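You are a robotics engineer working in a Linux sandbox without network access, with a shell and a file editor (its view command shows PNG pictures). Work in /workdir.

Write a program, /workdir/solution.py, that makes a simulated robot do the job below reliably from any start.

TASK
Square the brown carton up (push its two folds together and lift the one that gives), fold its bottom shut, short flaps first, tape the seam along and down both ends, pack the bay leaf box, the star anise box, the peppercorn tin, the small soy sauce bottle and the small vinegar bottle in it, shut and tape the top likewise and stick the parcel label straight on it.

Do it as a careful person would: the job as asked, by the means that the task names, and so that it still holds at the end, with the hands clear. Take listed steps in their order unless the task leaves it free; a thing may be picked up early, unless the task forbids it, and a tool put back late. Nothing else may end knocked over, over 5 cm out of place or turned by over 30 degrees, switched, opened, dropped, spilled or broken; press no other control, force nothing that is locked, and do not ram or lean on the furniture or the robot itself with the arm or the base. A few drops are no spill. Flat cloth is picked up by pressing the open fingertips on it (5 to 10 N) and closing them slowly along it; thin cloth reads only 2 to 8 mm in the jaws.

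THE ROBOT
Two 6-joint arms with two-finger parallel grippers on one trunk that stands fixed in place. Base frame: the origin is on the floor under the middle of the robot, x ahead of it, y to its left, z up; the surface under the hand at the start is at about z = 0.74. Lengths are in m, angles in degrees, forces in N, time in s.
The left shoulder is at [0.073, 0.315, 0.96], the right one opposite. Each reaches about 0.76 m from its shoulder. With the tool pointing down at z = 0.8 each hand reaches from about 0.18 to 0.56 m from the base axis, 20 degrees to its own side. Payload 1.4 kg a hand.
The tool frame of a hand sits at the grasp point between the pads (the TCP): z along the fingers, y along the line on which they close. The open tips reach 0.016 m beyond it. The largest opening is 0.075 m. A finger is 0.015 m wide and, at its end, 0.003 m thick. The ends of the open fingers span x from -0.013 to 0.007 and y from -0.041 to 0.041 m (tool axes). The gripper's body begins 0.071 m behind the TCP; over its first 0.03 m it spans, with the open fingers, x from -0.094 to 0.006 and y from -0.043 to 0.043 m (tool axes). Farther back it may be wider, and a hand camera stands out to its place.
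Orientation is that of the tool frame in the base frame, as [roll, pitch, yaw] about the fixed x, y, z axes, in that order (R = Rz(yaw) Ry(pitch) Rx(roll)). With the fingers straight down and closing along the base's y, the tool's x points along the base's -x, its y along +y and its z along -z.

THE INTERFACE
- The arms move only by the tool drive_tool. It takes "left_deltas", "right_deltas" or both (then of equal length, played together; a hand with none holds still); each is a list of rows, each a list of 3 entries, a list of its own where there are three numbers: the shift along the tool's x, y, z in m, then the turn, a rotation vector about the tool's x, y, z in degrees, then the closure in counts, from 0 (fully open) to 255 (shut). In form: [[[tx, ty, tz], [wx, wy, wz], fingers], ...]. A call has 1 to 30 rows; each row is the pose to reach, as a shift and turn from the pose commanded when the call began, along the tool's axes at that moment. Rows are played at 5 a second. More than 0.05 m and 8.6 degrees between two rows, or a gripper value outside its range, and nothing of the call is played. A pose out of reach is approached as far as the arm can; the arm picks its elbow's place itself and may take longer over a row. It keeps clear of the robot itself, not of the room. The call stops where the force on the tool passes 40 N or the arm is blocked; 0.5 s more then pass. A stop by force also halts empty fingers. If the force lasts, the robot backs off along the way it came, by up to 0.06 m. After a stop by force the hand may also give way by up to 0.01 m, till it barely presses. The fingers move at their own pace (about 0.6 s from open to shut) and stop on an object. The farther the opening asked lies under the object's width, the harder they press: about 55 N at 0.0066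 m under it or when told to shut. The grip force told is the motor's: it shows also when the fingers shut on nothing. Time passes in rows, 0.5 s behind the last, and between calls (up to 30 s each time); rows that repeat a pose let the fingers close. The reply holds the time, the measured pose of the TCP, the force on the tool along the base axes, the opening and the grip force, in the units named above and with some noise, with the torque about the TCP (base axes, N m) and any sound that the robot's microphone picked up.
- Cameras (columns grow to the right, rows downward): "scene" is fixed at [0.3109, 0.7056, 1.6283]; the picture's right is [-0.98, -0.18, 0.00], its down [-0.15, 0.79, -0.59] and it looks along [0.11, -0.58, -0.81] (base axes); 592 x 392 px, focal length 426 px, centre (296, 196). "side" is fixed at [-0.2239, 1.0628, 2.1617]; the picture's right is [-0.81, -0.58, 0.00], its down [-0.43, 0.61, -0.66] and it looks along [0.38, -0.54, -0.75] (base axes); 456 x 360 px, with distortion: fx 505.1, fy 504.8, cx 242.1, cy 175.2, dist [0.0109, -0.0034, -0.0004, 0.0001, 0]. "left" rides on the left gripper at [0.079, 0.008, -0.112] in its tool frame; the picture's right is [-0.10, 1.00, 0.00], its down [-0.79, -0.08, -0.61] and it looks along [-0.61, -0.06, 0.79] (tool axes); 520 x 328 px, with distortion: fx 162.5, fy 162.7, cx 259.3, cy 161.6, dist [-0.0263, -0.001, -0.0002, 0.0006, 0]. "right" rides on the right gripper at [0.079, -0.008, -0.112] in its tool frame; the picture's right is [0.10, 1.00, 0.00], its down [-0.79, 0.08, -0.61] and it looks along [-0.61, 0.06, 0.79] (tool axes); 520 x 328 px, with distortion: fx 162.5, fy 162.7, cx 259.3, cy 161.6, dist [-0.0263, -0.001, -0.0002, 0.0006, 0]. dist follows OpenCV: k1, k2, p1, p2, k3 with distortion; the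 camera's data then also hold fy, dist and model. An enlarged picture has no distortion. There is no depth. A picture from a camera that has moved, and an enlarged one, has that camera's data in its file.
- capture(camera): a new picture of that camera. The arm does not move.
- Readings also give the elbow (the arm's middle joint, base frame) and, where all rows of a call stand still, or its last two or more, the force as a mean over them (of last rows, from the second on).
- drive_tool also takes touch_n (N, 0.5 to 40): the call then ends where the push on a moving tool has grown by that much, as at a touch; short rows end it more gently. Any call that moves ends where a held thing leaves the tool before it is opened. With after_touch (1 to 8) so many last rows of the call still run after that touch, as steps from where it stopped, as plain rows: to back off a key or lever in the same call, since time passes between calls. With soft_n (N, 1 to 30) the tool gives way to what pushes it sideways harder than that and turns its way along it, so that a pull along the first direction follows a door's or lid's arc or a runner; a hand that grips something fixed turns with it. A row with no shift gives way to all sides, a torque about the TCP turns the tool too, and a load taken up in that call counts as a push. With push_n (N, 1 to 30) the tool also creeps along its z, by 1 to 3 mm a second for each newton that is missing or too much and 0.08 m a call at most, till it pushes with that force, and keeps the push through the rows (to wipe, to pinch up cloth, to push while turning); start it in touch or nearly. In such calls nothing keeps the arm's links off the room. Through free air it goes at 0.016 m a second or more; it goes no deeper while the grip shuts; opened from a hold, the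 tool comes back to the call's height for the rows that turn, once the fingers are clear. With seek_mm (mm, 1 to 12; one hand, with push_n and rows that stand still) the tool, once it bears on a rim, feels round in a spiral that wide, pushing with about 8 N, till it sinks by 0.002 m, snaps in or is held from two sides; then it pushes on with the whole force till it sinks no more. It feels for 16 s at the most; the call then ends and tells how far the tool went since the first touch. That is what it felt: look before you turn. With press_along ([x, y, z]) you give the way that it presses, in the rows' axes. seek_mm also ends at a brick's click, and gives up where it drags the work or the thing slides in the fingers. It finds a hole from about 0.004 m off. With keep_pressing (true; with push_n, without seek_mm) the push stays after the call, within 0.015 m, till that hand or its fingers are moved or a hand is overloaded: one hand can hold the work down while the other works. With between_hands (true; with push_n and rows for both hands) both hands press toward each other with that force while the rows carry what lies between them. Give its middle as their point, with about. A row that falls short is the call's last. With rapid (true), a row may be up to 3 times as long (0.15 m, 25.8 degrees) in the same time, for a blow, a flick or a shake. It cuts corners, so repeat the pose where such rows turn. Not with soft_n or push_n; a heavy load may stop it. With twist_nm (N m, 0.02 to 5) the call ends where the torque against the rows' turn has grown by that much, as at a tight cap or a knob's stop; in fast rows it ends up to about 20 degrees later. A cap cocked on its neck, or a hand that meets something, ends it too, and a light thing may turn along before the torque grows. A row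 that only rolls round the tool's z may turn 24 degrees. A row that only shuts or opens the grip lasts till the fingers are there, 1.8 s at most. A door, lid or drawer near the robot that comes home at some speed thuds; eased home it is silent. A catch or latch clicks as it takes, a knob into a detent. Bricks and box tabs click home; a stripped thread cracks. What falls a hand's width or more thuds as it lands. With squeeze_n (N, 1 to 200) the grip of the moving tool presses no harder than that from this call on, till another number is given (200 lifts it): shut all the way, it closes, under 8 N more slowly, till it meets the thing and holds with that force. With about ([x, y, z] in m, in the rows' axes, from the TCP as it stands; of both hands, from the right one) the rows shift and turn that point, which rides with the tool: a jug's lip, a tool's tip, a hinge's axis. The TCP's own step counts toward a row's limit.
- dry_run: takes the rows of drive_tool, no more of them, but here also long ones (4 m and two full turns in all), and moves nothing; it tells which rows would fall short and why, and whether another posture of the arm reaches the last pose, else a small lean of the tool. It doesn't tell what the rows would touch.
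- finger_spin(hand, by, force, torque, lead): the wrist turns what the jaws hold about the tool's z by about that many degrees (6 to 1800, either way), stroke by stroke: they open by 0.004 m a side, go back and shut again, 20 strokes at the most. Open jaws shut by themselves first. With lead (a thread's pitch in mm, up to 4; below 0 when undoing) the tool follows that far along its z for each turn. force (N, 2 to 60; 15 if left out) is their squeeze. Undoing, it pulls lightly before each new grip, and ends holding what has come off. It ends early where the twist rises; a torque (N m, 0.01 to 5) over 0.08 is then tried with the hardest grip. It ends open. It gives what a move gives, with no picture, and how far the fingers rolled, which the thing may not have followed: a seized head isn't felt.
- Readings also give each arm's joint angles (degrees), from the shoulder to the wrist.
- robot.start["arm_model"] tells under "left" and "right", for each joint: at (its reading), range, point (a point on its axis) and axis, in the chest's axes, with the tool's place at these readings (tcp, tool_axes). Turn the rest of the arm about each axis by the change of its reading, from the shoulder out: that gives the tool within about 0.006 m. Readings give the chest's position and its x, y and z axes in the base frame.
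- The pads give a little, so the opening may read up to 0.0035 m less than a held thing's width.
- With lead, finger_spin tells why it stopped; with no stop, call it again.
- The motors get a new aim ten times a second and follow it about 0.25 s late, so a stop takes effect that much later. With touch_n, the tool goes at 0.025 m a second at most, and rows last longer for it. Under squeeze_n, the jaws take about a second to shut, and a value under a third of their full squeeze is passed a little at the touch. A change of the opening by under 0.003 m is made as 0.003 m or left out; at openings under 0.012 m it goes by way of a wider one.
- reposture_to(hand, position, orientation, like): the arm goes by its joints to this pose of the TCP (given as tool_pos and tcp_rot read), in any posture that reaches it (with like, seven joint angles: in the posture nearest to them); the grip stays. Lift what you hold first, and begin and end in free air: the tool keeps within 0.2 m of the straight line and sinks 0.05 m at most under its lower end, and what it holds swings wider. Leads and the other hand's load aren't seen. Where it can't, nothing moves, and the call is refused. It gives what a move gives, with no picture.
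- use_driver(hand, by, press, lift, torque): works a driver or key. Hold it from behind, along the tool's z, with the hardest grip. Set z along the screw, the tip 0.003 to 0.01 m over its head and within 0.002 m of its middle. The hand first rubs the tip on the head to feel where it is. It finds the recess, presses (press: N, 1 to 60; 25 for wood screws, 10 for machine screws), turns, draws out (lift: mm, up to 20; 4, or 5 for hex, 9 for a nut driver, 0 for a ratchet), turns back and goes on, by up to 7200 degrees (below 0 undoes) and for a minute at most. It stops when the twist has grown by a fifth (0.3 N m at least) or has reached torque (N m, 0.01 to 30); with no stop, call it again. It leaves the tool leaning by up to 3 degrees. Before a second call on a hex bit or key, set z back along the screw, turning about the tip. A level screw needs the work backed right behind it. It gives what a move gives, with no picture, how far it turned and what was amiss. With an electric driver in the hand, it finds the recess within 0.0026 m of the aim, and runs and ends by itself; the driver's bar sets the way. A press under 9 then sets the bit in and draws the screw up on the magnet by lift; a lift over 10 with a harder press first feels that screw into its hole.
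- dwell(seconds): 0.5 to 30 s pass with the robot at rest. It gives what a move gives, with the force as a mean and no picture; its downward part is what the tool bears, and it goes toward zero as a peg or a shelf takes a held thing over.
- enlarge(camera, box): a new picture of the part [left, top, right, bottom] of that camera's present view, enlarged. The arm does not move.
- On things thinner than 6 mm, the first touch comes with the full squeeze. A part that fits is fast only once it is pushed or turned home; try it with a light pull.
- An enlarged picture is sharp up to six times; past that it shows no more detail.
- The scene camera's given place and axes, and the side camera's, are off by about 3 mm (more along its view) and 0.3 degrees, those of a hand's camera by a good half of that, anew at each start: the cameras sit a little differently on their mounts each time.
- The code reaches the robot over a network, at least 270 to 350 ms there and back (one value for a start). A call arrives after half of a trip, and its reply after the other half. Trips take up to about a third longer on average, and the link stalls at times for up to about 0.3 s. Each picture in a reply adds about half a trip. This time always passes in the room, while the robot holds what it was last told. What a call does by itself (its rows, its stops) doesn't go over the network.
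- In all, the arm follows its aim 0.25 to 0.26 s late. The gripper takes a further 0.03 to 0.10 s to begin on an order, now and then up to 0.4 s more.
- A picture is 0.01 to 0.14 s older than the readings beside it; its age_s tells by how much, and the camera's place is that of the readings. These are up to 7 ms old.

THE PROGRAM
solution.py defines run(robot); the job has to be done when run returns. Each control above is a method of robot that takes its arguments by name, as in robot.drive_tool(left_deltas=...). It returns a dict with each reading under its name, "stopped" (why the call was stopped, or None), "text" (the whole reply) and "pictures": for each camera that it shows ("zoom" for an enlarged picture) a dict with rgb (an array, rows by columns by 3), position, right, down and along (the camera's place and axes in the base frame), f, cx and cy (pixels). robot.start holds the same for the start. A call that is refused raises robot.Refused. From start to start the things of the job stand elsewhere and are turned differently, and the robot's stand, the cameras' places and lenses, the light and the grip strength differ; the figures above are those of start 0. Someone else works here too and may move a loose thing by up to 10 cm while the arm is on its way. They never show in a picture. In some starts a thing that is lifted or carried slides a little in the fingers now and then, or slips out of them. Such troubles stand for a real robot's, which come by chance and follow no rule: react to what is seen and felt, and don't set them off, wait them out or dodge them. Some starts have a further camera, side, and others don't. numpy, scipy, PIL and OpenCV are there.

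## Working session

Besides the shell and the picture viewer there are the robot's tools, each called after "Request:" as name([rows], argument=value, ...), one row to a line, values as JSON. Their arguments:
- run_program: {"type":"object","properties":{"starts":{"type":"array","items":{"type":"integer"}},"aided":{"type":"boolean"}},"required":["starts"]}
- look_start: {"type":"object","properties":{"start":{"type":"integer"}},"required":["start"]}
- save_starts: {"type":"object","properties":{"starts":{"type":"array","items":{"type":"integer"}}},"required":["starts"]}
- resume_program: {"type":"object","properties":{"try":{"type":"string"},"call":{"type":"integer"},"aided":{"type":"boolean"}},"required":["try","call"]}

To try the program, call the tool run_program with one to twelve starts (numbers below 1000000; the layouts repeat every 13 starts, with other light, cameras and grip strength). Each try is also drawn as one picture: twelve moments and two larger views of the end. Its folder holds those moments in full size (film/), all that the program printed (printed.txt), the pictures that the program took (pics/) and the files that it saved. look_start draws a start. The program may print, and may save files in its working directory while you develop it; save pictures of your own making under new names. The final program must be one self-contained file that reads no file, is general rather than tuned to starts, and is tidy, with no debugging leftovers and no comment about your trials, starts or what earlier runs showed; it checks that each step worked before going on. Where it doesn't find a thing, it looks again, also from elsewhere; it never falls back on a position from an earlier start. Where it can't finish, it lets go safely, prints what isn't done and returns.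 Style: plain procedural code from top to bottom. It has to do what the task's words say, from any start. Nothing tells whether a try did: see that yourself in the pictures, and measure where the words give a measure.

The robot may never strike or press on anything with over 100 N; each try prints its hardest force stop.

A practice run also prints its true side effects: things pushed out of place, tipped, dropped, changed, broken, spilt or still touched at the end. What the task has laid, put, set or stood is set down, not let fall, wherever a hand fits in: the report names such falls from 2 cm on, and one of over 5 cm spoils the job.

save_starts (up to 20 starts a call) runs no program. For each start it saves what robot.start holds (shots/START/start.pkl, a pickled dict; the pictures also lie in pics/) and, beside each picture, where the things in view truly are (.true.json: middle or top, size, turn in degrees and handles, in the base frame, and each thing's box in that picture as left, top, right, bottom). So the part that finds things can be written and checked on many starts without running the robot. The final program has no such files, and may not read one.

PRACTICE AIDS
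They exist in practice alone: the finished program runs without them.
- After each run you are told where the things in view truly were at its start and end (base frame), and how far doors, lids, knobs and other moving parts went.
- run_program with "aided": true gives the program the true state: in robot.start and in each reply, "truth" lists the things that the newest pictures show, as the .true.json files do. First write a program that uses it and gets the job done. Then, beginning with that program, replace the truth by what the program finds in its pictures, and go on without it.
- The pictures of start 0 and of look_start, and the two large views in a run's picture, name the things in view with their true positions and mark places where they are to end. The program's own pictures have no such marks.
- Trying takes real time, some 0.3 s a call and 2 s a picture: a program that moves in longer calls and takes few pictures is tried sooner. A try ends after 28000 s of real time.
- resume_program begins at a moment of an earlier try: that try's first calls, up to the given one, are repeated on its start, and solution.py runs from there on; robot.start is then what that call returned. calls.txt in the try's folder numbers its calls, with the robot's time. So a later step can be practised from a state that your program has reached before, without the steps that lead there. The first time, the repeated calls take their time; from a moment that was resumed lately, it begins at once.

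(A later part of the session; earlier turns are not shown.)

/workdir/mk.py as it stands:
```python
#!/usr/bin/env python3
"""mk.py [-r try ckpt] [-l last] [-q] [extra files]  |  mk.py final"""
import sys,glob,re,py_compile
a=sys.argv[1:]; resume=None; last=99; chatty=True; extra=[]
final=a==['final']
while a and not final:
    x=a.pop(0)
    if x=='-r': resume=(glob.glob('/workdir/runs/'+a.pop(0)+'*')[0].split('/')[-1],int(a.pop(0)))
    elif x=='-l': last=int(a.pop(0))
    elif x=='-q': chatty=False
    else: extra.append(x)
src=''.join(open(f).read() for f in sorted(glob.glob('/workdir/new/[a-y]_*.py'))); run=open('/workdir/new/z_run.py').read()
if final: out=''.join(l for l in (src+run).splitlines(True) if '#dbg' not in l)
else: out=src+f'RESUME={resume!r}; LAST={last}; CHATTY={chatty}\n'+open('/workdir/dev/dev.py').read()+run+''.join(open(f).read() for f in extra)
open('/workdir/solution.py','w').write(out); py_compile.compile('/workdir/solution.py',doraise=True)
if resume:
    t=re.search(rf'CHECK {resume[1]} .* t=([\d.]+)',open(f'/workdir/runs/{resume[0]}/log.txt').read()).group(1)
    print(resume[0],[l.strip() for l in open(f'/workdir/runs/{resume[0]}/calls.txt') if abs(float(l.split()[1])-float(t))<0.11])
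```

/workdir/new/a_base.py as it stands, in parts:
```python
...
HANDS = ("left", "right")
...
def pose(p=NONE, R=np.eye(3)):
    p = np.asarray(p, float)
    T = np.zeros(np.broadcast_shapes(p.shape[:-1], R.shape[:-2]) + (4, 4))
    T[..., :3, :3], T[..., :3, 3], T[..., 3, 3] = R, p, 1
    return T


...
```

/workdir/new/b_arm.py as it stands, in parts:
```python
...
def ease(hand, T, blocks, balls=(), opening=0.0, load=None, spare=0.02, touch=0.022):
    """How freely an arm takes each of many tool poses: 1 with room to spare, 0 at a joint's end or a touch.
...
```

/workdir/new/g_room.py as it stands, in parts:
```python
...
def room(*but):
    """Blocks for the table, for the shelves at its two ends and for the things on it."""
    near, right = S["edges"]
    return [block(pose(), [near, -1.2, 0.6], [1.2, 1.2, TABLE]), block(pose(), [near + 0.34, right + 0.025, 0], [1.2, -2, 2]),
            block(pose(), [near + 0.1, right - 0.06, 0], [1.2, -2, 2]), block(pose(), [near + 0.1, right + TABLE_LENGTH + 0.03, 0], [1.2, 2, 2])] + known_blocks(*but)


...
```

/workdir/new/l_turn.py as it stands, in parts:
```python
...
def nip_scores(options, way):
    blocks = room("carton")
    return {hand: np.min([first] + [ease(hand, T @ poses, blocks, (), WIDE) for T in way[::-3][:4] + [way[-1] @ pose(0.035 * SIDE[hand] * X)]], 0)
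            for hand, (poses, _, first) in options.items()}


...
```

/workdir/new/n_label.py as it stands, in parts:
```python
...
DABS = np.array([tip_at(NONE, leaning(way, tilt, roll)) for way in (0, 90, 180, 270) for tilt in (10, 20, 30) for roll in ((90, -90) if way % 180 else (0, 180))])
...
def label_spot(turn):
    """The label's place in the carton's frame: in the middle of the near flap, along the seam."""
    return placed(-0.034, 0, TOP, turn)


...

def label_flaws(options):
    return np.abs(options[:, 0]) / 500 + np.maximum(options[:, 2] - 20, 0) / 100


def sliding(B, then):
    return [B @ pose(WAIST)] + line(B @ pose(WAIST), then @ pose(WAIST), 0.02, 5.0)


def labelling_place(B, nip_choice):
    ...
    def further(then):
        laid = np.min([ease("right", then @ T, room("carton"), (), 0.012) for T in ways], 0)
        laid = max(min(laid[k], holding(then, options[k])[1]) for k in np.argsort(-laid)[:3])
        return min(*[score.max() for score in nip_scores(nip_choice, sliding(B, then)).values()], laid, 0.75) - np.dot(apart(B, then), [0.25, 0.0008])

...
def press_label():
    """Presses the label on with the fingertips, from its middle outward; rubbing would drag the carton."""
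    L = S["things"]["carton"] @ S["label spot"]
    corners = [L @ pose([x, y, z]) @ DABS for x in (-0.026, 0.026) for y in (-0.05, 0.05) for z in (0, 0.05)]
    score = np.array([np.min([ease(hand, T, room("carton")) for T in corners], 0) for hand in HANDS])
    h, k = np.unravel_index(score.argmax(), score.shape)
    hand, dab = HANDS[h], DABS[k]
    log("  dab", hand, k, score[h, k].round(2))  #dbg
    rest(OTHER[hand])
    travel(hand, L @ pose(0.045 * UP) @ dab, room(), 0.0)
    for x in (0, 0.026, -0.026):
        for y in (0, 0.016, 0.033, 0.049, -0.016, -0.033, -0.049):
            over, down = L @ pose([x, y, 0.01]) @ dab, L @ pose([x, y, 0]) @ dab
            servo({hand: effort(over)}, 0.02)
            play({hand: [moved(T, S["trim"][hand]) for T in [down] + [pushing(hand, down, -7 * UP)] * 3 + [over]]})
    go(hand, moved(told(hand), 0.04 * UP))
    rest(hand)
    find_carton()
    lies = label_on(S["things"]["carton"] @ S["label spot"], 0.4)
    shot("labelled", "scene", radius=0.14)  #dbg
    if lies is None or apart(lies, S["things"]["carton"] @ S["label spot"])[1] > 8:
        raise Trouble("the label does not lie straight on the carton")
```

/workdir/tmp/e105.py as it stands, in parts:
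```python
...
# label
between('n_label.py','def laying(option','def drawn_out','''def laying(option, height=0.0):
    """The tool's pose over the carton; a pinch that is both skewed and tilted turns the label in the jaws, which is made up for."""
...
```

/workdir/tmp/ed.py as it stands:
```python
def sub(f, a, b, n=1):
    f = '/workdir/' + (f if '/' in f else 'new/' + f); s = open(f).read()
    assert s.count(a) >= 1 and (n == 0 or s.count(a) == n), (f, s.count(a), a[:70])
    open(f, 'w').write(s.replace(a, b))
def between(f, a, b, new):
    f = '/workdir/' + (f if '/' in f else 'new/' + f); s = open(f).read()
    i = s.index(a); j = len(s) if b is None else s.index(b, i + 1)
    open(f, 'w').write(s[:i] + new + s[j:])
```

```bash
cd /workdir && cat > tmp/e1.py <<'E'
from ed import *
sub('n_label.py','''def label_flaws(options):''','''def dab_room(L):
    """The room that each hand has for each way of dabbing all over a label at L."""
    corners = [L @ pose([x, y, z]) @ DABS for x in (-0.026, 0.026) for y in (-0.05, 0.05) for z in (0, 0.05)]
    return np.array([np.min([ease(hand, T, room("carton")) for T in corners], 0) for hand in HANDS])


def label_flaws(options):''')
sub('n_label.py','''    corners = [L @ pose([x, y, z]) @ DABS for x in (-0.026, 0.026) for y in (-0.05, 0.05) for z in (0, 0.05)]
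    score = np.array([np.min([ease(hand, T, room("carton")) for T in corners], 0) for hand in HANDS])
    h, k''','''    score = dab_room(L)
    h, k''')
sub('n_label.py','''        return min(*[score.max() for score in nip_scores(nip_choice, sliding(B, then)).values()], laid, 0.75) - np.dot''','''        scores = [*nip_scores(nip_choice, sliding(B, then)).values(), dab_room(then @ label_spot(0))]
        return min(*[score.max() for score in scores], laid, 0.75) - np.dot''')
E
cd tmp && python3 e1.py; cd ..; OMP_NUM_THREADS=1 python3 tmp/fake.py -v 10:13 2 0 | grep -oE "== layout [0-9]+|cpu=[0-9]+|place \[[^|]*|nip room[^|]*|label grip[^|]*|dab [^|]*|carry grip[^|]*|! .*" | sed 's/np.float64//g' | tr '\n' ' ' | sed 's/== /\n/g' | cut -c1-300; echo; OMP_NUM_THREADS=1 python3 tmp/fake.py -v 1:1 3 8 11 | cut -c1-200; for n in 3 8 11; do grep -h parking $(ls -d runs/10[47]_start* | awk -F start -v n=$n '$2%13==n{print $0"/log.txt"}') | head -2; done
```

```text
layout 2 cpu=3 place [0.49 0.09] 100 score 0.63  nip room [(0.73), (0.99)]  cpu=1 label grip [15 1 32 180] 0.74 cpu=1 dab left 10 0.73 cpu=1 carry grip 0 score 0.94  
layout 0 cpu=3 place [0.515 -0.035] 90 score 0.69  nip room [(0.85), (0.91)]  cpu=1 label grip [45 1 32 180] 0.69 cpu=1 dab right 11 0.81 cpu=1 carry grip 1 score 0.81  

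== layout 3 
 1 t=26 n=11 cpu=1 parking [0.288 -0.456] 30 score 1.0 aside 0.54 | carry grip 1 score 0.88 | gun grip [0 0 0] [-0. -0. -0.] 0.0217
== layout 8 
 1 t=24 n=11 cpu=1 parking [0.276 -0.47 ] 30 score 1.0 aside 0.56 | carry grip 2 score 0.83 | gun grip [0 0 0] [0. -0. 0.] 0.0217
== layout 11 
 1 t=22 n=10 cpu=1 parking [0.324 -0.522] 30 score 1.0 aside 0.55 | carry grip 1 score 0.88 | gun grip [0 0 0] [-0. 0. 0.] 0.0217
parking [0.284 -0.442] 30 score 1.0 aside 0.53
parking [0.282 -0.46 ] 30 score 1.0 aside 0.55
parking [0.554 -0.358] 60 score 0.92 aside 0.42
parking [0.556 -0.368] 60 score 0.96 aside 0.43
parking [0.324 -0.512] 30 score 1.0 aside 0.54
parking [0.33 -0.512] 30 score 1.0 aside 0.54
```

```bash
cd /workdir && awk '/CHECK 4 /{f=1;next} /CHECK 5 /{f=0} f' runs/107_start90/log.txt | grep -v "^roll" | cut -c1-260; echo; awk '/CHECK 6 /{f=1;next} /CHECK 7 /{f=0} f' runs/107_start77/log.txt | cut -c1-160 | head -60; cat new/m_pack.py
```

```text
seen gun [0.336 -0.584 0.769] 30 0.54 miss [8 2] 1 [0.51 0.21 0.19 0.05]
gun grip [-1 0 -2] [-0.6 0.1 0.1] 0.0218
said 601.5 stopped in row 5 (right hand): the held thing left the tool; the commanded pose is now the measured one
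FAILED the arm stopped in row 5 (right hand): the held thing left the tool; the commanded pose is now the measured one [' File "solution.py", line 2014, in tape_seam', ' ~~~~~~~~^^^^^^^^^^^^^^', ' return go("right", moved(T, 0.01 * UP), moved(T, 0.05 * UP), st
last: ['left_joint angles: [46.6, -3.3, 0.0, 145.5, -46.4, 81.7, 46.9]', 'right_joint angles: [-65.4, 38.3, 0.0, 93.6, 51.3, 78.3, 87.5]', "right joints allow a turn about the tool's z of: [30.0, -210.0]", 'stopped in row 5 (right hand): the held thing left th
carton [447 -124] moved [7 -1] 1 0.26/1.00/549 miss [-2 0] 0
seen gun [0.331 -0.594 0.769] 28 0.75 miss [8 0] 0 [0.67 0.4 0.37 0.21]
gun grip [-2 -1 -2] [-0.6 -0. -0.3] 0.0218
carton [447 -124] moved [0 0] 0 0.19/0.61/389 miss [-1 0] 0
roof [-4 4 2] c=[449 -124 911] y=44 t=90 lw=90 B:l90,r90,f90,b90 T:l-0
carton [451 -125] moved [4 -1] 2 0.29/0.57/505 0.19/0.64/553 miss [-2 0] -0
tape [25 24 24 24 24 24 25 25 24 24 23 18 18 18 18 21 20 19 19]

take peppercorn tin score 1.0 tool [0.522 -0.438 -0.731]
seen peppercorn tin [0.463 0.5 0.772] 0 0.94 miss [-1 6] -48 [0.62 0.62 0.59 0.56 0.42]
took 0.0486 [-2 0 -3]
said 998.8 stopped in row 6 (left hand): the held thing left the tool; the commanded pose is now the measured one
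FAILED the arm stopped in row 6 (left hand): the held thing left the tool; the commanded pose is now the measured one [' if ways_to_take(name, grip[None])[2].ma
last: ['left_joint angles: [-38.7, 34.6, 0.0, 87.7, 46.9, 45.5, -73.9]', 'right_joint angles: [-8.0, -23.1, 0.0, 119.0, 64.2, 88.3, -4.5]', "left joints allow a
carton [387 166] moved [-3 1] 0 0.27/0.54/354 miss [1 0] 0
seen peppercorn tin [0.461 0.494 0.772] 0 0.78 miss [-1 3] -45 [0.4 0.36 0.3 0.28]
take peppercorn tin score 1.0 tool [0.523 -0.438 -0.731]
seen peppercorn tin [0.459 0.497 0.772] 0 0.95 miss [-3 6] -45 [0.66 0.63 0.63 0.61 0.59]
took 0.0486 [-1 -1 -2]
carton [387 166] moved [0 0] 0 0.24/0.47/226 miss [1 0] 0
down 192 [1 0 -5] 0.0486
down 144 [0 0 11] 0.0486
put [-3 2 -4] 0.0486
in peppercorn tin [-3 9 -6]
take star anise box score 1.0 tool [0.497 -0.407 -0.766]
seen star anise box [0.438 0.411 0.764] 47 0.86 miss [-1 5] -1 [0.59 0.59 0.59 0.45 0.42]
took 0.0439 [1 0 -1]
carton [388 166] moved [1 0] 0 0.21/0.36/218 miss [1 0] 1
put [-1 1 -1] 0.0439
in star anise box [1 8 -5]
take small vinegar bottle score 0.66 tool [0.078 -0.093 -0.993]
seen small vinegar bottle [0.543 0.431 0.784] 0 0.96 miss [0 7] -48 [0.68 0.67 0.67 -0. -0.01]
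took 0.0256 [0 0 -3]
carton [387 166] moved [-1 0] 1 0.25/0.39/326 miss [1 0] -0
down 149 [0 -1 6] 0.0255
put [1 -1 -1] 0.0255
in small vinegar bottle [3 -2 1]
take bay leaf box score 0.64 tool [0.471 -0.438 -0.766]
seen bay leaf box [0.536 0.324 0.76 ] 47 1.07 miss [1 5] -1 [0.75 0.74 0.73 0.73 0.52]
took 0.0471 [0 0 -2]
carton [388 166] moved [1 0] 1 0.22/0.46/213 miss [2 0] 1
down 120 [2 -2 5] 0.0471
put [-4 1 -3] 0.0471
in bay leaf box [0 7 -5]
take small soy sauce bottle score 1.0 tool [0.587 -0.492 -0.643]
seen small soy sauce bottle [0.623 0.359 0.784] 0 0.95 miss [2 5] -48 [0.69 0.68 0.68 0.68 0.66]
took 0.042 [-1 0 -3]
staging room 0.82
put [-2 -2 -3] 0.0419
staging [332 525]
take small soy sauce bottle score 0.85 tool [0.053 -0.045 -0.998]
seen small soy sauce bottle [0.33 0.523 0.78 ] 0 0.84 miss [-1 3] -58 [0.53 0.53 0.53 0.51 0.11]
took 0.0255 [0 0 -2]
carton [387 165] moved [-1 -1] 1 0.23/0.39/330 miss [0 -1] -0
put [0 -1 -3] 0.0254
in small soy sauce bottle [-4 6 -2]
# ---------------------------------------------------------------- packing

PAD, FLOOR = np.array([-0.004, 0.0, 0.006]), CARD - HALF[2]
HOLDS = {"bay leaf box": (0.022, 14), "star anise box": (0.029, 14), "peppercorn tin": (0.044, 20), "small soy sauce bottle": (0.078, 25), "small vinegar bottle": (0.078, 25)}


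def good_grip(name, lean, along=0.0, tilt=0.0, lower=0.0):
    """The tool's pose in the frame of one of the goods, closing across it and leaning toward its -y."""
    return tip_at([0, along, HOLDS[name][0] - lower - GOODS[name]["size"][2] / 2], rot(Y, tilt) @ leaning(-90, lean), PAD)


def girth(name, grip):
    """How wide one of the goods is where a grip takes it; a bottle's cap is narrower than its body."""
    return 0.025 if apply(grip, PAD)[2] > 0.025 else GOODS[name]["size"][0]


def slots():
    """For each of the goods its pose in the carton as it is let go, and the grip that gets it there.

    All keep out of the left end, which the short flap there swings through."""
    def by_reach(*names):
        return sorted(names, key=lambda name: np.linalg.norm((S["things"][name][:3, 3] - ARM["left"]["point"][0])[:2]) if name in S["things"] else 0)

    (lower, upper), (near, far), places = by_reach(*list(GOODS)[:2]), by_reach(*list(GOODS)[3:]), {}
    for name, x, y, z, tilt, lean in (("peppercorn tin", -0.04, -0.072, 0, 17, 43), (near, 0.025, 0.016, -CARD, -4, -7), (lower, 0.031, None, 0, -14, 40),
                                      (far, -0.03, 0.008, -CARD, 6, -4), (upper, 0.029, None, GOODS[lower]["size"][2], -12, 40)):
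        size = GOODS[name]["size"]
        middle = y or max(-0.067, size[1] / 2 + 0.009 - HALF[1])
        P = pose([x, middle, FLOOR + z + size[0] / 2 * sin(abs(tilt))], rot(Y, tilt)) @ pose(size[2] / 2 * UP)
        places[name] = P, good_grip(name, lean, 0 if y else -0.067 - middle)
    return places


def entry(P, grip):
    """Poses of the tool from over the flaps down to a slot; a steep hand leans more while it is high up, where the wrist would be at its end."""
    T, rise = P @ grip, ON_FLAPS + 0.025 - P[2, 3] + np.linalg.norm(grip[:3, 3]) / 2 + 0.02
    more = max(0, 24 + math.degrees(math.asin(grip[1, 2])))
    return [tip_at(apply(T, PAD) + height * UP, rot(X, -more * ramp(height, 0.07, rise)) @ T[:3, :3], PAD) for height in (rise, 0.75 * rise, 0.5 * rise, 0.25 * rise, 0.012, 0.003, 0)]


def good_balls(name):
    x, y, z = GOODS[name]["size"] / 2
    return np.array([[0, b * (y - x), c * max(z - x, 0), 1.15 * x] for b in (-1, 1) for c in (-1, 1)])


def ways_to_take(name, grips):
    """The frames that one of the goods can be given where it stands, each with each of the grips, and the room that the hand has for them."""
    T = S["things"][name]
    frames = np.repeat(T @ pose(NONE, rot(UP, np.arange(0.0, 360, 10 if GOODS[name]["round"] else 180))), len(grips), 0)
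    grips = np.tile(grips, (len(frames) // len(grips), 1, 1))
    blocks = room(name, "tray")
    score = np.min([ease("left", moved(frames @ grips, above * UP), blocks, (), girth(name, grips[0]) + 0.02) for above in (0, 0.04, 0.09)], 0)
    return frames, grips, np.minimum(score, 20 * (0.38 - np.abs((frames @ grips)[:, 2, 1])))


def any_grips(name):
    """Grips for moving one of the goods, and their flaws.

    A bottle is taken by its body where there is room; what has toppled is taken at a slant, or else from above."""
    shifts = [0] if GOODS[name]["round"] else (-0.012, 0, 0.012)
    standing = [(range(-10, 56, 5), lower) for lower in (0.04 * ("bottle" in name), 0)]
    toppled = [(leans, HOLDS[name][0] - 0.031) for leans in ((-45, -40, 40, 45, 50), (-105, -90, -75, 75, 90, 105))]
    for leans, lower in standing if S["things"][name][2, 2] > 0.9 else toppled:
        grips = np.array([good_grip(name, lean, along, tilt, lower) for lean in leans for along in shifts for tilt in (0, -14, 14)])
        if ways_to_take(name, grips)[2].max() > 0.4:
            break
    return grips, 1.2 * np.abs(grips[:, 2, 1])


def take_good(name, grips, flaws):
    """Grips one of the goods with the best of some grips and lifts it; tells whether it was still in its place for that."""
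    frames, grips, score = ways_to_take(name, grips)
    k = (np.minimum(score, 0.75) + 0.1 * score - np.resize(flaws, len(score))).argmax()
    log("  take", name, "score", score[k].round(2), "tool", (frames[k] @ grips[k])[:3, 2])  #dbg
    if score[k] < -0.3:
        raise Trouble(f"the {name} is out of reach")
    grip, spin, wide, higher = grips[k], inv(S["things"][name]) @ frames[k], girth(name, grips[k]), 0.0
    travel("left", moved(frames[k] @ grip, 0.085 * UP), room(), WIDE)
    for _ in range(4):
        if not look_again(name, ["left"]):
            return False
        T = S["things"][name] @ spin @ pose(higher * UP) @ grip
        S["opening"]["left"] = min(wide + 0.024, WIDE)
        go("left", moved(T, 0.035 * UP), step=0.015)
        settle("left", moved(T, 0.035 * UP))
        go("left", moved(told("left"), -0.035 * UP), step=0.01)
        settle("left", T, 3)
        jaws("left", 0.0, squeeze_n=HOLDS[name][1])
        log("  took", width("left"), mm(tip_of("left") - apply(T, TIP)))  #dbg
        if -0.008 < width("left") - wide < (0.0035 if wide < 0.03 else 0.008):
            S["things"][name] = S["things"][name] @ spin
            hold("left", name, grip, good_balls(name))
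            go("left", moved(T, 0.01 * UP), moved(T, 0.1 * UP), step=0.02)
            return True
        higher += 0.004 * np.sign(width("left") - wide)
        jaws("left", min(wide + 0.024, WIDE))
        go("left", moved(T, 0.085 * UP), step=0.02)
    raise Trouble(f"the {name} could not be gripped")


def put_good(way):
    """Takes what the left hand holds down a way of tool poses, lets it go and comes back."""
    name = S["held"]["left"]["name"]
    for T in way[:1] + way[:-1]:
        miss = servo({"left": effort(T)}, 0.015)["left"]
        if np.abs(miss).max() > 0.005: log("  down", mm(T[2, 3] - way[-1][2, 3]), mm(miss), width("left"))  #dbg
    miss = servo({"left": effort(way[-1], -1.5 * UP, free=UP)})["left"]
    log("  put", mm(miss), width("left"))  #dbg
    if miss[2] > 0.016:
        raise Trouble(f"the {name} does not go down to its place")
    jaws("left", width("left") + 0.01)
    empty("left")
    for T in way[-3::-1]:
        servo({"left": effort(T)}, 0.02)


def stand_good(P):
    """Stands what the left hand holds at P, on the table or the tray."""
    name, grip = S["held"]["left"]["name"], S["held"]["left"]["grip"]
    way = [moved(P @ grip, height * UP) for height in (0.09, 0.04, 0.012, 0.003, 0)]
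    travel("left", way[0], room())
    put_good(way)
    S["things"][name] = pose(P[:3, 3]) if GOODS[name]["round"] and P[2, 2] > 0.9 else P


def staging_place(name, next_grip):
    """A free place on the table, if possible well off its edge, where the left hand can put down what it holds and take it with the next grip.

    What has toppled and is held from above stays lying, turned so that it can be taken at a slant."""
    size, held, blocks = GOODS[name]["size"], S["held"]["left"], room()
    lying = abs(held["grip"][2, 2]) < 0.4
    P = flat_poses(lattice((S["edges"][0] + 0.06, -0.1), (0.58, S["edges"][1] + TABLE_LENGTH - 0.07), 0.025, np.arange(0, 360, 15)), TABLE + size[0 if lying else 2] / 2).reshape(-1, 24, 4, 4)
    clear = (gaps(P[:, 0, :3, 3], blocks[1:]) - size.max() / 2) / 0.03
    P, clear = P[clear > 0.3] @ pose(NONE, held["place"][:3, :3] if lying else np.eye(3)), clear[clear > 0.3, None]

    def room_with(grip):
        return np.min([ease("left", moved(P @ grip, above * UP).reshape(-1, 4, 4), blocks, (), WIDE) for above in (0, 0.1)], 0).reshape(-1, 24)

    if lying:
        then = np.max([room_with(placed(0, 0, 0, spin) @ good_grip(name, lean)) for spin in (0, 180) for lean in (-45, 45)], 0)
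    else:
        then = room_with(next_grip).max(1, keepdims=True) if GOODS[name]["round"] else room_with(next_grip)
    score = np.minimum(np.minimum(room_with(held["grip"]), clear), np.maximum(then, 0.15))
    log("  staging room", score.max().round(2))  #dbg
    return P.reshape(-1, 4, 4)[(score + np.minimum(P[..., 0, 3] - S["edges"][0], 0.2)).argmax()]


def pack_good(name, P, grip):
    """Takes one of the goods to its slot, at need by way of a free place; leaves it if it is not where it was last seen."""
    if ways_to_take(name, grip[None])[2].max() < 0.45:
        if not take_good(name, *any_grips(name)):
            return
        stand_good(staging_place(name, grip))
        log("  staging", mm(S["things"][name][:2, 3]))  #dbg
    if ways_to_take(name, grip[None])[2].max() < 0.1 or not take_good(name, grip[None], [0]):
        return
    for _ in range(4):
        travel("left", S["things"]["carton"] @ entry(P, grip)[0], room())
        if find_carton(["left"]):
            break
    put_good([S["things"]["carton"] @ T for T in entry(P, grip)])
    shot(name, "left"); log("  in", name, mm(apply(inv(true_carton()), D["recent"][name]["centre"] + D["shift"]) - P[:3, 3]) if name in D["recent"] else "", truth_line())  #dbg


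def next_good(places):
    """Of the goods still to be packed, the one that is freest to take; the upper box waits for the lower."""
    lowest_box = min(GOODS, key=lambda name: places[name][0][2, 3] if name in places and not GOODS[name]["round"] else 9)
    ready = [name for name in places if GOODS[name]["round"] or name == lowest_box]
    scores = [max(min(ways_to_take(name, places[name][1][None])[2].max(), 0.7), min(ways_to_take(name, any_grips(name)[0])[2].max(), 0.7) - 0.25) for name in ready]
    return ready[np.argmax(scores)]


def find_lost(name):
    """Looks from two sides for one of the goods that may have fallen over."""
    place = S["things"][name][:3, 3]
    pictures = glance(place, 0.3, ["left"])
    look_out(["left"], place)
    T, clear = search(name, pictures + [look("left")], place, 0.2, 0.012, any_way=True)
    if not clear:
        raise Trouble(f"the {name} is not to be seen")
    S["things"][name] = T


def pack():
    rest("right")
    if S.get("last good") in S["things"]:
        find_lost(S["last good"])
    for _ in range(16):
        places = {name: place for name, place in S["slots"].items() if name in S["things"]}
        if not places:
            return rest("left")
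        name = S["last good"] = next_good(places)
        pack_good(name, *places[name])
    raise Trouble("the goods are not where they seem to be")


def packing_place():
    """Where the open carton can be packed without being in the way of the goods, and both its short flaps can be gripped."""
    places, blocks = S.setdefault("slots", slots()), room("carton", *GOODS)
    takes = [frames @ grips for name in places if name in S["things"] for frames, grips, _ in [ways_to_take(name, np.array([good_grip(name, lean) for lean in (10, 25, 40)]))]]

    def further(B):
        return min([ease("left", T, blocks + [block(B, [-ON_SIDE, -END, -0.1], [ON_SIDE, END, ON_FLAPS])], (), WIDE, spare=0.03).max() for T in takes] + [between_arms(B)])

    needs = [("left", entry(P, grip)[k], girth(name, grip) + 0.01, None) for name, (P, grip) in places.items() for k in (-1, 2, 0)]
    return best_place(needs + SLIDING_NEEDS, ON_BOTTOM, np.arange(10, 81, 10), further)[0]
```

```bash
cd /workdir && ./mk.py -q && python3 -c "import ast;ast.parse(open('solution.py').read())"
```

```text
(no output)
```

Request:
run_program(starts=[91,92,93,94,96,97,98,112,100,101], aided=true)

```text
start 91: the program ran to its end; ended at 2121 s after 1050 calls; force stops 0; side effects: none; picture: runs/108_start91/film.png
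truly, at the start (base frame, m): brown carton middle [0.419, 0.047, 0.742], turned -91.0 degrees; bay leaf box middle [0.67, 0.404, 0.76], turned 139.0 degrees; brown carton inside top [0.375, 0.048, 0.818], turned -91.0 degrees; star anise box middle [0.585, 0.306, 0.764], turned 139.0 degrees; peppercorn tin middle [0.497, 0.33, 0.772], turned 139.0 degrees; small soy sauce bottle middle [0.633, 0.49, 0.784], turned 139.0 degrees; small vinegar bottle middle [0.564, 0.41, 0.784], turned 139.0 degrees; parcel label middle [0.461, -0.459, 0.815], turned -94.0 degrees; label feeder middle [0.487, -0.461, 0.777], turned -94.0 degrees; red tape gun middle [0.469, -0.287, 0.769], turned -4.0 degrees; brown carton right bottom flap middle [0.33, -0.136, 0.744], turned to -0.0 degrees (shut 90.0, open 0.0); brown carton back bottom flap middle [0.327, -0.101, 0.751], turned to 0.0 degrees (shut 90.0, open 0.0); brown carton back wall middle [0.416, -0.103, 0.751], turned to 178.0 degrees (shut 90.0, open 0.0); brown carton back top flap middle [0.504, -0.105, 0.751], turned to 0.0 degrees (shut 90.0, open 0.0)
truly, at the end (base frame, m): brown carton middle [0.509, -0.134, 0.792], turned -173.0 degrees; bay leaf box middle [0.545, -0.027, 0.803], turned 96.0 degrees; brown carton inside top [0.499, -0.058, 0.748], turned -173.0 degrees; star anise box middle [0.554, -0.025, 0.767], turned 98.0 degrees; peppercorn tin middle [0.576, -0.094, 0.775], turned -150.0 degrees; small soy sauce bottle middle [0.492, -0.087, 0.784], turned 176.0 degrees; small vinegar bottle middle [0.481, -0.034, 0.784], turned -112.0 degrees; parcel label middle [0.503, -0.092, 0.845], turned -88.0 degrees; red tape gun middle [0.467, -0.286, 0.769], turned -4.0 degrees; label feeder middle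 [0.487, -0.461, 0.777], turned -94.0 degrees; brown carton right top flap middle [0.425, -0.068, 0.835], turned to 95.6 degrees (shut 90.0, open 0.0); brown carton right wall middle [0.387, -0.073, 0.792], turned to 89.6 degrees (shut 90.0, open 0.0); brown carton front top flap middle [0.504, -0.097, 0.843], turned to 90.1 degrees (shut 90.0, open 0.0); brown carton back top flap middle [0.493, -0.02, 0.843], turned to 90.1 degrees (shut 90.0, open 0.0); goods tray middle [0.596, 0.383, 0.746], turned 139.0 degrees; brown carton front bottom flap middle [0.504, -0.096, 0.742], turned to 90.0 degrees (shut 90.0, open 0.0)
truly, parts that move: brown carton right bottom flap turns from 90 (shut) to 0 (open) degrees: -0 at the start, -0.8 to 110.9 on the way, 89.7 at the end; brown carton back bottom flap turns from 90 (shut) to 0 (open) degrees: 0 at the start, -2 to 90.3 on the way, 90 at the end; brown carton back wall turns from 90 (shut) to 0 (open) degrees: 178 at the start, 45 to 178 on the way, 90.4 at the end; brown carton back top flap turns from 90 (shut) to 0 (open) degrees: 0 at the start, -0.8 to 90.3 on the way, 90.1 at the end; brown carton left bottom flap turns from 90 (shut) to 0 (open) degrees: 0 at the start, -0.6 to 152.1 on the way, 89.7 at the end; brown carton left wall turns from 90 (shut) to 0 (open) degrees: 2 at the start, 2 to 135 on the way, 89.6 at the end; brown carton front bottom flap turns from 90 (shut) to 0 (open) degrees: 0 at the start, -0.1 to 90.3 on the way, 90 at the end; brown carton left top flap turns from 90 (shut) to 0 (open) degrees: 0 at the start, -1.9 to 102.2 on the way, 89.8 at the end
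Could not tape its bottom: the tape does not lie all along the seam.
The carton is packed, taped and labelled.

start 92: the program ran to its end; ended at 2090 s after 1042 calls; force stops 0; side effects: none; picture: runs/108_start92/film.png
truly, at the start (base frame, m): bay leaf box middle [0.564, 0.352, 0.76], turned 41.0 degrees; brown carton inside top [0.47, 0.102, 0.818], turned -90.0 degrees; star anise box middle [0.479, 0.451, 0.764], turned 41.0 degrees; peppercorn tin middle [0.515, 0.535, 0.772], turned 41.0 degrees; small soy sauce bottle middle [0.653, 0.377, 0.784], turned 41.0 degrees; small vinegar bottle middle [0.585, 0.456, 0.784], turned 41.0 degrees; parcel label middle [0.494, -0.41, 0.815], turned -90.0 degrees; brown carton back bottom flap middle [0.425, -0.048, 0.751], turned to 0.0 degrees (shut 90.0, open 0.0); brown carton front bottom flap middle [0.426, 0.102, 0.742], turned to 0.0 degrees (shut 90.0, open 0.0); brown carton left bottom flap middle [0.43, 0.137, 0.748], turned to 0.0 degrees (shut 90.0, open 0.0); brown carton back wall middle [0.514, -0.048, 0.751], turned to 178.0 degrees (shut 90.0, open 0.0); red tape gun middle [0.462, -0.25, 0.769], turned 9.0 degrees; brown carton left wall middle [0.515, 0.137, 0.748], turned to 2.0 degrees (shut 90.0, open 0.0); brown carton back top flap middle [0.603, -0.049, 0.751], turned to 0.0 degrees (shut 90.0, open 0.0); brown carton front top flap middle [0.604, 0.101, 0.742], turned to 0.0 degrees (shut 90.0, open 0.0); brown carton left top flap middle [0.6, 0.136, 0.748], turned to 0.0 degrees (shut 90.0, open 0.0)
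truly, at the end (base frame, m): brown carton middle [0.475, -0.106, 0.792], turned -173.0 degrees; bay leaf box middle [0.519, 0.004, 0.803], turned 97.0 degrees; star anise box middle [0.529, 0.006, 0.767], turned 98.0 degrees; peppercorn tin middle [0.546, -0.064, 0.775], turned 81.0 degrees; small soy sauce bottle middle [0.465, -0.056, 0.784], turned -86.0 degrees; small vinegar bottle middle [0.451, -0.006, 0.784], turned -78.0 degrees; parcel label middle [0.462, -0.058, 0.845], turned -82.0 degrees; red tape gun middle [0.459, -0.254, 0.769], turned 7.0 degrees; label feeder middle [0.52, -0.41, 0.777], turned -90.0 degrees; brown carton right top flap middle [0.392, -0.038, 0.839], turned to 89.9 degrees (shut 90.0, open 0.0); brown carton front top flap middle [0.471, -0.068, 0.843], turned to 90.1 degrees (shut 90.0, open 0.0); brown carton right wall middle [0.354, -0.043, 0.792], turned to 89.5 degrees (shut 90.0, open 0.0); goods tray middle [0.553, 0.429, 0.746], turned 41.0 degrees; brown carton back wall middle [0.456, 0.046, 0.793], turned to 90.5 degrees (shut 90.0, open 0.0); brown carton back top flap middle [0.46, 0.008, 0.843], turned to 90.0 degrees (shut 90.0, open 0.0); brown carton front bottom flap middle [0.471, -0.068, 0.742], turned to 90.0 degrees (shut 90.0, open 0.0)
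truly, parts that move: brown carton back bottom flap turns from 90 (shut) to 0 (open) degrees: 0 at the start, -3.7 to 90.3 on the way, 90 at the end; brown carton front bottom flap turns from 90 (shut) to 0 (open) degrees: 0 at the start, -0.7 to 90.3 on the way, 90 at the end; brown carton left bottom flap turns from 90 (shut) to 0 (open) degrees: 0 at the start, -0.3 to 149.9 on the way, 89.7 at the end; brown carton back wall turns from 90 (shut) to 0 (open) degrees: 178 at the start, 45 to 178 on the way, 90.5 at the end; brown carton left wall turns from 90 (shut) to 0 (open) degrees: 2 at the start, 2 to 135 on the way, 89.5 at the end; brown carton back top flap turns from 90 (shut) to 0 (open) degrees: 0 at the start, -0.4 to 90.3 on the way, 90 at the end; brown carton front top flap turns from 90 (shut) to 0 (open) degrees: 0 at the start, -0.7 to 90.3 on the way, 90.1 at the end; brown carton left top flap turns from 90 (shut) to 0 (open) degrees: 0 at the start, -2.8 to 104.3 on the way, 89.8 at the end
Could not tape its bottom: the tape does not lie all along the seam.
The carton is packed, taped and labelled.

start 93: the program ran to its end; ended at 1809 s after 888 calls; force stops 0; side effects: none; picture: runs/108_start93/film.png
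truly, at the start (base frame, m): bay leaf box middle [0.653, 0.414, 0.76], turned 132.0 degrees; brown carton inside top [0.465, 0.1, 0.818], turned -90.0 degrees; star anise box middle [0.557, 0.326, 0.764], turned 132.0 degrees; peppercorn tin middle [0.472, 0.36, 0.772], turned 132.0 degrees; small soy sauce bottle middle [0.626, 0.503, 0.784], turned 132.0 degrees; small vinegar bottle middle [0.548, 0.432, 0.784], turned 132.0 degrees; parcel label middle [0.476, -0.403, 0.815], turned -99.0 degrees; brown carton back bottom flap middle [0.421, -0.05, 0.751], turned to 0.0 degrees (shut 90.0, open 0.0); brown carton front bottom flap middle [0.421, 0.1, 0.742], turned to 0.0 degrees (shut 90.0, open 0.0); brown carton left bottom flap middle [0.425, 0.135, 0.748], turned to 0.0 degrees (shut 90.0, open 0.0); brown carton back wall middle [0.51, -0.05, 0.751], turned to 178.0 degrees (shut 90.0, open 0.0); brown carton right wall middle [0.51, -0.085, 0.744], turned to 2.0 degrees (shut 90.0, open 0.0); goods tray middle [0.576, 0.401, 0.746], turned 132.0 degrees; brown carton left wall middle [0.51, 0.135, 0.748], turned to 2.0 degrees (shut 90.0, open 0.0); brown carton back top flap middle [0.599, -0.05, 0.751], turned to 0.0 degrees (shut 90.0, open 0.0); brown carton right top flap middle [0.595, -0.085, 0.744], turned to -0.0 degrees (shut 90.0, open 0.0)
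truly, at the end (base frame, m): brown carton middle [0.464, -0.109, 0.792], turned 172.0 degrees; bay leaf box middle [0.528, -0.012, 0.803], turned 82.0 degrees; brown carton inside top [0.474, -0.033, 0.748], turned 172.0 degrees; star anise box middle [0.533, -0.011, 0.767], turned 84.0 degrees; peppercorn tin middle [0.539, -0.085, 0.775], turned 180.0 degrees; small soy sauce bottle middle [0.464, -0.059, 0.784], turned 162.0 degrees; small vinegar bottle middle [0.464, -0.005, 0.784], turned 1.0 degrees; parcel label middle [0.467, -0.064, 0.845], turned -103.0 degrees; label feeder middle [0.502, -0.407, 0.777], turned -99.0 degrees; brown carton front top flap middle [0.469, -0.071, 0.843], turned to 90.1 degrees (shut 90.0, open 0.0); red tape gun middle [0.527, -0.259, 0.769], turned 0.0 degrees; brown carton right top flap middle [0.4, -0.023, 0.837], turned to 93.3 degrees (shut 90.0, open 0.0); brown carton right wall middle [0.363, -0.018, 0.792], turned to 89.6 degrees (shut 90.0, open 0.0); goods tray middle [0.576, 0.401, 0.746], turned 132.0 degrees; brown carton front bottom flap middle [0.469, -0.071, 0.742], turned to 90.0 degrees (shut 90.0, open 0.0); brown carton back wall middle [0.483, 0.043, 0.792], turned to 90.4 degrees (shut 90.0, open 0.0)
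truly, parts that move: brown carton back bottom flap turns from 90 (shut) to 0 (open) degrees: 0 at the start, -5.3 to 90.3 on the way, 90 at the end; brown carton front bottom flap turns from 90 (shut) to 0 (open) degrees: 0 at the start, -0.1 to 90.3 on the way, 90 at the end; brown carton left bottom flap turns from 90 (shut) to 0 (open) degrees: 0 at the start, -1 to 155.5 on the way, 89.7 at the end; brown carton back wall turns from 90 (shut) to 0 (open) degrees: 178 at the start, 45 to 178 on the way, 90.4 at the end; brown carton right wall turns from 90 (shut) to 0 (open) degrees: 2 at the start, 2 to 135 on the way, 89.6 at the end; brown carton left wall turns from 90 (shut) to 0 (open) degrees: 2 at the start, 2 to 135 on the way, 89.6 at the end; brown carton back top flap turns from 90 (shut) to 0 (open) degrees: 0 at the start, -0.4 to 90.2 on the way, 90.1 at the end; brown carton right top flap turns from 90 (shut) to 0 (open) degrees: -0 at the start, -1.8 to 154 on the way, 93.3 at the end
The carton is packed, taped and labelled.

start 94: the program ran to its end; ended at 1872 s after 925 calls; force stops 0; side effects: none; picture: runs/108_start94/film.png
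truly, at the start (base frame, m): bay leaf box middle [0.612, 0.527, 0.76], turned 118.0 degrees; brown carton inside top [0.365, 0.2, 0.818], turned -90.0 degrees; star anise box middle [0.497, 0.467, 0.764], turned 118.0 degrees; peppercorn tin middle [0.423, 0.521, 0.772], turned 118.0 degrees; small soy sauce bottle middle [0.609, 0.62, 0.784], turned 118.0 degrees; small vinegar bottle middle [0.516, 0.571, 0.784], turned 118.0 degrees; parcel label middle [0.444, -0.31, 0.815], turned -90.0 degrees; brown carton back bottom flap middle [0.321, 0.05, 0.751], turned to 0.0 degrees (shut 90.0, open 0.0); brown carton back wall middle [0.41, 0.05, 0.751], turned to 178.0 degrees (shut 90.0, open 0.0); brown carton front bottom flap middle [0.321, 0.2, 0.742], turned to 0.0 degrees (shut 90.0, open 0.0); brown carton left bottom flap middle [0.325, 0.235, 0.748], turned to 0.0 degrees (shut 90.0, open 0.0); brown carton back top flap middle [0.499, 0.05, 0.751], turned to 0.0 degrees (shut 90.0, open 0.0); red tape gun middle [0.43, -0.16, 0.769], turned 0.0 degrees; brown carton left wall middle [0.41, 0.235, 0.748], turned to 2.0 degrees (shut 90.0, open 0.0); brown carton front top flap middle [0.499, 0.2, 0.742], turned to 0.0 degrees (shut 90.0, open 0.0); brown carton left top flap middle [0.495, 0.235, 0.748], turned to 0.0 degrees (shut 90.0, open 0.0)
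truly, at the end (base frame, m): brown carton middle [0.437, -0.046, 0.792], turned 173.0 degrees; bay leaf box middle [0.501, 0.047, 0.803], turned 83.0 degrees; brown carton inside top [0.447, 0.03, 0.748], turned 173.0 degrees; star anise box middle [0.505, 0.05, 0.767], turned 84.0 degrees; peppercorn tin middle [0.511, -0.022, 0.775], turned 146.0 degrees; small soy sauce bottle middle [0.432, 0.006, 0.784], turned -51.0 degrees; small vinegar bottle middle [0.436, 0.059, 0.786], turned -30.0 degrees; parcel label middle [0.453, -0.002, 0.845], turned -101.0 degrees; label feeder middle [0.47, -0.31, 0.777], turned -90.0 degrees; brown carton right top flap middle [0.373, 0.039, 0.839], turned to 89.9 degrees (shut 90.0, open 0.0); red tape gun middle [0.436, -0.158, 0.769], turned 0.0 degrees; brown carton back top flap middle [0.451, 0.069, 0.843], turned to 90.1 degrees (shut 90.0, open 0.0); brown carton back wall middle [0.456, 0.106, 0.792], turned to 90.2 degrees (shut 90.0, open 0.0); brown carton right wall middle [0.335, 0.044, 0.792], turned to 89.8 degrees (shut 90.0, open 0.0); brown carton front top flap middle [0.442, -0.008, 0.843], turned to 90.1 degrees (shut 90.0, open 0.0); brown carton back bottom flap middle [0.451, 0.069, 0.742], turned to 90.0 degrees (shut 90.0, open 0.0)
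truly, parts that move: brown carton back bottom flap turns from 90 (shut) to 0 (open) degrees: 0 at the start, -2.6 to 90.3 on the way, 90 at the end; brown carton back wall turns from 90 (shut) to 0 (open) degrees: 178 at the start, 45.2 to 178 on the way, 90.2 at the end; brown carton front bottom flap turns from 90 (shut) to 0 (open) degrees: 0 at the start, -0.3 to 90.3 on the way, 90 at the end; brown carton left bottom flap turns from 90 (shut) to 0 (open) degrees: 0 at the start, -0.8 to 149.2 on the way, 89.7 at the end; brown carton back top flap turns from 90 (shut) to 0 (open) degrees: 0 at the start, -0.1 to 90.3 on the way, 90.1 at the end; brown carton left wall turns from 90 (shut) to 0 (open) degrees: 2 at the start, 2 to 134.8 on the way, 89.8 at the end; brown carton front top flap turns from 90 (shut) to 0 (open) degrees: 0 at the start, -1.4 to 90.3 on the way, 90.1 at the end; brown carton left top flap turns from 90 (shut) to 0 (open) degrees: 0 at the start, -1.3 to 104.4 on the way, 89.8 at the end
Could not lay the label on it: the arm stopped in row 5 (right hand): the held thing left the tool; the commanded pose is now the measured one.
Could not put the tape gun back: the arm stopped in row 3 (right hand): the held thing left the tool; the commanded pose is now the measured one.
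The carton is packed, taped and labelled.

start 96: the program ran to its end; ended at 1996 s after 974 calls; force stops 0; side effects: none; picture: runs/108_start96/film.png
truly, at the start (base frame, m): brown carton middle [0.398, 0.0, 0.742], turned -98.0 degrees; bay leaf box middle [0.588, 0.371, 0.76], turned 159.0 degrees; brown carton inside top [0.354, 0.007, 0.818], turned -98.0 degrees; star anise box middle [0.542, 0.249, 0.764], turned 159.0 degrees; peppercorn tin middle [0.451, 0.241, 0.772], turned 159.0 degrees; small soy sauce bottle middle [0.523, 0.438, 0.784], turned 159.0 degrees; small vinegar bottle middle [0.486, 0.34, 0.784], turned 159.0 degrees; parcel label middle [0.444, -0.51, 0.815], turned -90.0 degrees; brown carton back bottom flap middle [0.289, -0.135, 0.751], turned to 0.0 degrees (shut 90.0, open 0.0); brown carton right bottom flap middle [0.288, -0.171, 0.744], turned to -0.0 degrees (shut 90.0, open 0.0); brown carton back wall middle [0.377, -0.148, 0.751], turned to 178.0 degrees (shut 90.0, open 0.0); brown carton front bottom flap middle [0.31, 0.013, 0.742], turned to 0.0 degrees (shut 90.0, open 0.0); brown carton left bottom flap middle [0.319, 0.047, 0.748], turned to 0.0 degrees (shut 90.0, open 0.0); brown carton right wall middle [0.372, -0.183, 0.744], turned to 2.0 degrees (shut 90.0, open 0.0); brown carton left wall middle [0.403, 0.035, 0.748], turned to 2.0 degrees (shut 90.0, open 0.0); brown carton back top flap middle [0.465, -0.161, 0.751], turned to 0.0 degrees (shut 90.0, open 0.0)
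truly, at the end (base frame, m): brown carton middle [0.484, -0.208, 0.792], turned -168.0 degrees; bay leaf box middle [0.518, -0.094, 0.803], turned 103.0 degrees; brown carton inside top [0.468, -0.133, 0.748], turned -168.0 degrees; star anise box middle [0.53, -0.092, 0.767], turned 102.0 degrees; peppercorn tin middle [0.548, -0.164, 0.775], turned 146.0 degrees; small soy sauce bottle middle [0.471, -0.16, 0.784], turned -101.0 degrees; small vinegar bottle middle [0.449, -0.111, 0.784], turned -81.0 degrees; parcel label middle [0.47, -0.17, 0.845], turned -79.0 degrees; brown carton right top flap middle [0.395, -0.148, 0.835], turned to 95.7 degrees (shut 90.0, open 0.0); brown carton right wall middle [0.358, -0.156, 0.792], turned to 89.9 degrees (shut 90.0, open 0.0); red tape gun middle [0.415, -0.346, 0.769], turned 1.0 degrees; brown carton front top flap middle [0.476, -0.171, 0.843], turned to 90.1 degrees (shut 90.0, open 0.0); brown carton back top flap middle [0.459, -0.095, 0.843], turned to 89.8 degrees (shut 90.0, open 0.0); label feeder middle [0.47, -0.51, 0.777], turned -90.0 degrees; goods tray middle [0.526, 0.325, 0.746], turned 159.0 degrees; brown carton left top flap middle [0.54, -0.117, 0.839], turned to 89.8 degrees (shut 90.0, open 0.0)
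truly, parts that move: brown carton back bottom flap turns from 90 (shut) to 0 (open) degrees: 0 at the start, -1.5 to 90.1 on the way, 89.9 at the end; brown carton right bottom flap turns from 90 (shut) to 0 (open) degrees: -0 at the start, -0.4 to 111 on the way, 89.7 at the end; brown carton back wall turns from 90 (shut) to 0 (open) degrees: 178 at the start, 45 to 178 on the way, 90.1 at the end; brown carton front bottom flap turns from 90 (shut) to 0 (open) degrees: 0 at the start, -0.3 to 90.3 on the way, 89.9 at the end; brown carton left bottom flap turns from 90 (shut) to 0 (open) degrees: 0 at the start, 0 to 157.9 on the way, 89.7 at the end; brown carton right wall turns from 90 (shut) to 0 (open) degrees: 2 at the start, 2 to 135 on the way, 89.9 at the end; brown carton left wall turns from 90 (shut) to 0 (open) degrees: 2 at the start, 2 to 135 on the way, 89.9 at the end; brown carton back top flap turns from 90 (shut) to 0 (open) degrees: 0 at the start, -1.9 to 90 on the way, 89.8 at the end
Could not tape its bottom: the tape does not lie all along the seam.
The carton is packed, taped and labelled.

start 97: the program ran to its end; ended at 1857 s after 922 calls; force stops 0; side effects: none; picture: runs/108_start97/film.png
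truly, at the start (base frame, m): brown carton middle [0.407, -0.001, 0.742], turned -88.0 degrees; bay leaf box middle [0.612, 0.324, 0.76], turned 118.0 degrees; brown carton inside top [0.362, -0.002, 0.818], turned -88.0 degrees; star anise box middle [0.497, 0.263, 0.764], turned 118.0 degrees; peppercorn tin middle [0.423, 0.317, 0.772], turned 118.0 degrees; small soy sauce bottle middle [0.607, 0.417, 0.784], turned 118.0 degrees; small vinegar bottle middle [0.515, 0.368, 0.784], turned 118.0 degrees; parcel label middle [0.418, -0.51, 0.815], turned -83.0 degrees; brown carton front bottom flap middle [0.318, -0.004, 0.742], turned to 0.0 degrees (shut 90.0, open 0.0); brown carton back bottom flap middle [0.324, -0.154, 0.751], turned to 0.0 degrees (shut 90.0, open 0.0); brown carton left bottom flap middle [0.321, 0.031, 0.748], turned to 0.0 degrees (shut 90.0, open 0.0); brown carton back wall middle [0.412, -0.15, 0.751], turned to 178.0 degrees (shut 90.0, open 0.0); brown carton left wall middle [0.406, 0.035, 0.748], turned to 2.0 degrees (shut 90.0, open 0.0); brown carton front top flap middle [0.496, 0.003, 0.742], turned to 0.0 degrees (shut 90.0, open 0.0); brown carton back top flap middle [0.501, -0.147, 0.751], turned to 0.0 degrees (shut 90.0, open 0.0); brown carton left top flap middle [0.491, 0.038, 0.748], turned to 0.0 degrees (shut 90.0, open 0.0)
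truly, at the end (base frame, m): brown carton middle [0.438, -0.037, 0.792], turned 177.0 degrees; bay leaf box middle [0.498, 0.064, 0.803], turned 87.0 degrees; brown carton inside top [0.441, 0.039, 0.748], turned 177.0 degrees; peppercorn tin middle [0.514, -0.007, 0.775], turned 173.0 degrees; small soy sauce bottle middle [0.435, 0.013, 0.784], turned 16.0 degrees; small vinegar bottle middle [0.43, 0.066, 0.784], turned -141.0 degrees; parcel label middle [0.443, 0.013, 0.845], turned -92.0 degrees; red tape gun middle [0.421, -0.32, 0.769], turned -2.0 degrees; label feeder middle [0.444, -0.507, 0.777], turned -83.0 degrees; brown carton back top flap middle [0.443, 0.078, 0.843], turned to 90.0 degrees (shut 90.0, open 0.0); brown carton back wall middle [0.444, 0.116, 0.792], turned to 90.3 degrees (shut 90.0, open 0.0); brown carton right top flap middle [0.367, 0.043, 0.835], turned to 96.3 degrees (shut 90.0, open 0.0); brown carton right wall middle [0.329, 0.045, 0.792], turned to 89.7 degrees (shut 90.0, open 0.0); goods tray middle [0.534, 0.331, 0.746], turned 118.0 degrees; brown carton back bottom flap middle [0.443, 0.078, 0.742], turned to 90.0 degrees (shut 90.0, open 0.0); brown carton front top flap middle [0.44, 0.001, 0.843], turned to 90.1 degrees (shut 90.0, open 0.0)
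truly, parts that move: brown carton front bottom flap turns from 90 (shut) to 0 (open) degrees: 0 at the start, -1.1 to 90.3 on the way, 90 at the end; brown carton back bottom flap turns from 90 (shut) to 0 (open) degrees: 0 at the start, -1.4 to 90.1 on the way, 90 at the end; brown carton left bottom flap turns from 90 (shut) to 0 (open) degrees: 0 at the start, 0 to 147.6 on the way, 89.7 at the end; brown carton back wall turns from 90 (shut) to 0 (open) degrees: 178 at the start, 45 to 178 on the way, 90.3 at the end; brown carton left wall turns from 90 (shut) to 0 (open) degrees: 2 at the start, 2 to 135 on the way, 89.7 at the end; brown carton front top flap turns from 90 (shut) to 0 (open) degrees: 0 at the start, -1.5 to 90.3 on the way, 90.1 at the end; brown carton back top flap turns from 90 (shut) to 0 (open) degrees: 0 at the start, -1.8 to 90.2 on the way, 90 at the end; brown carton left top flap turns from 90 (shut) to 0 (open) degrees: 0 at the start, -1.3 to 101 on the way, 89.7 at the end
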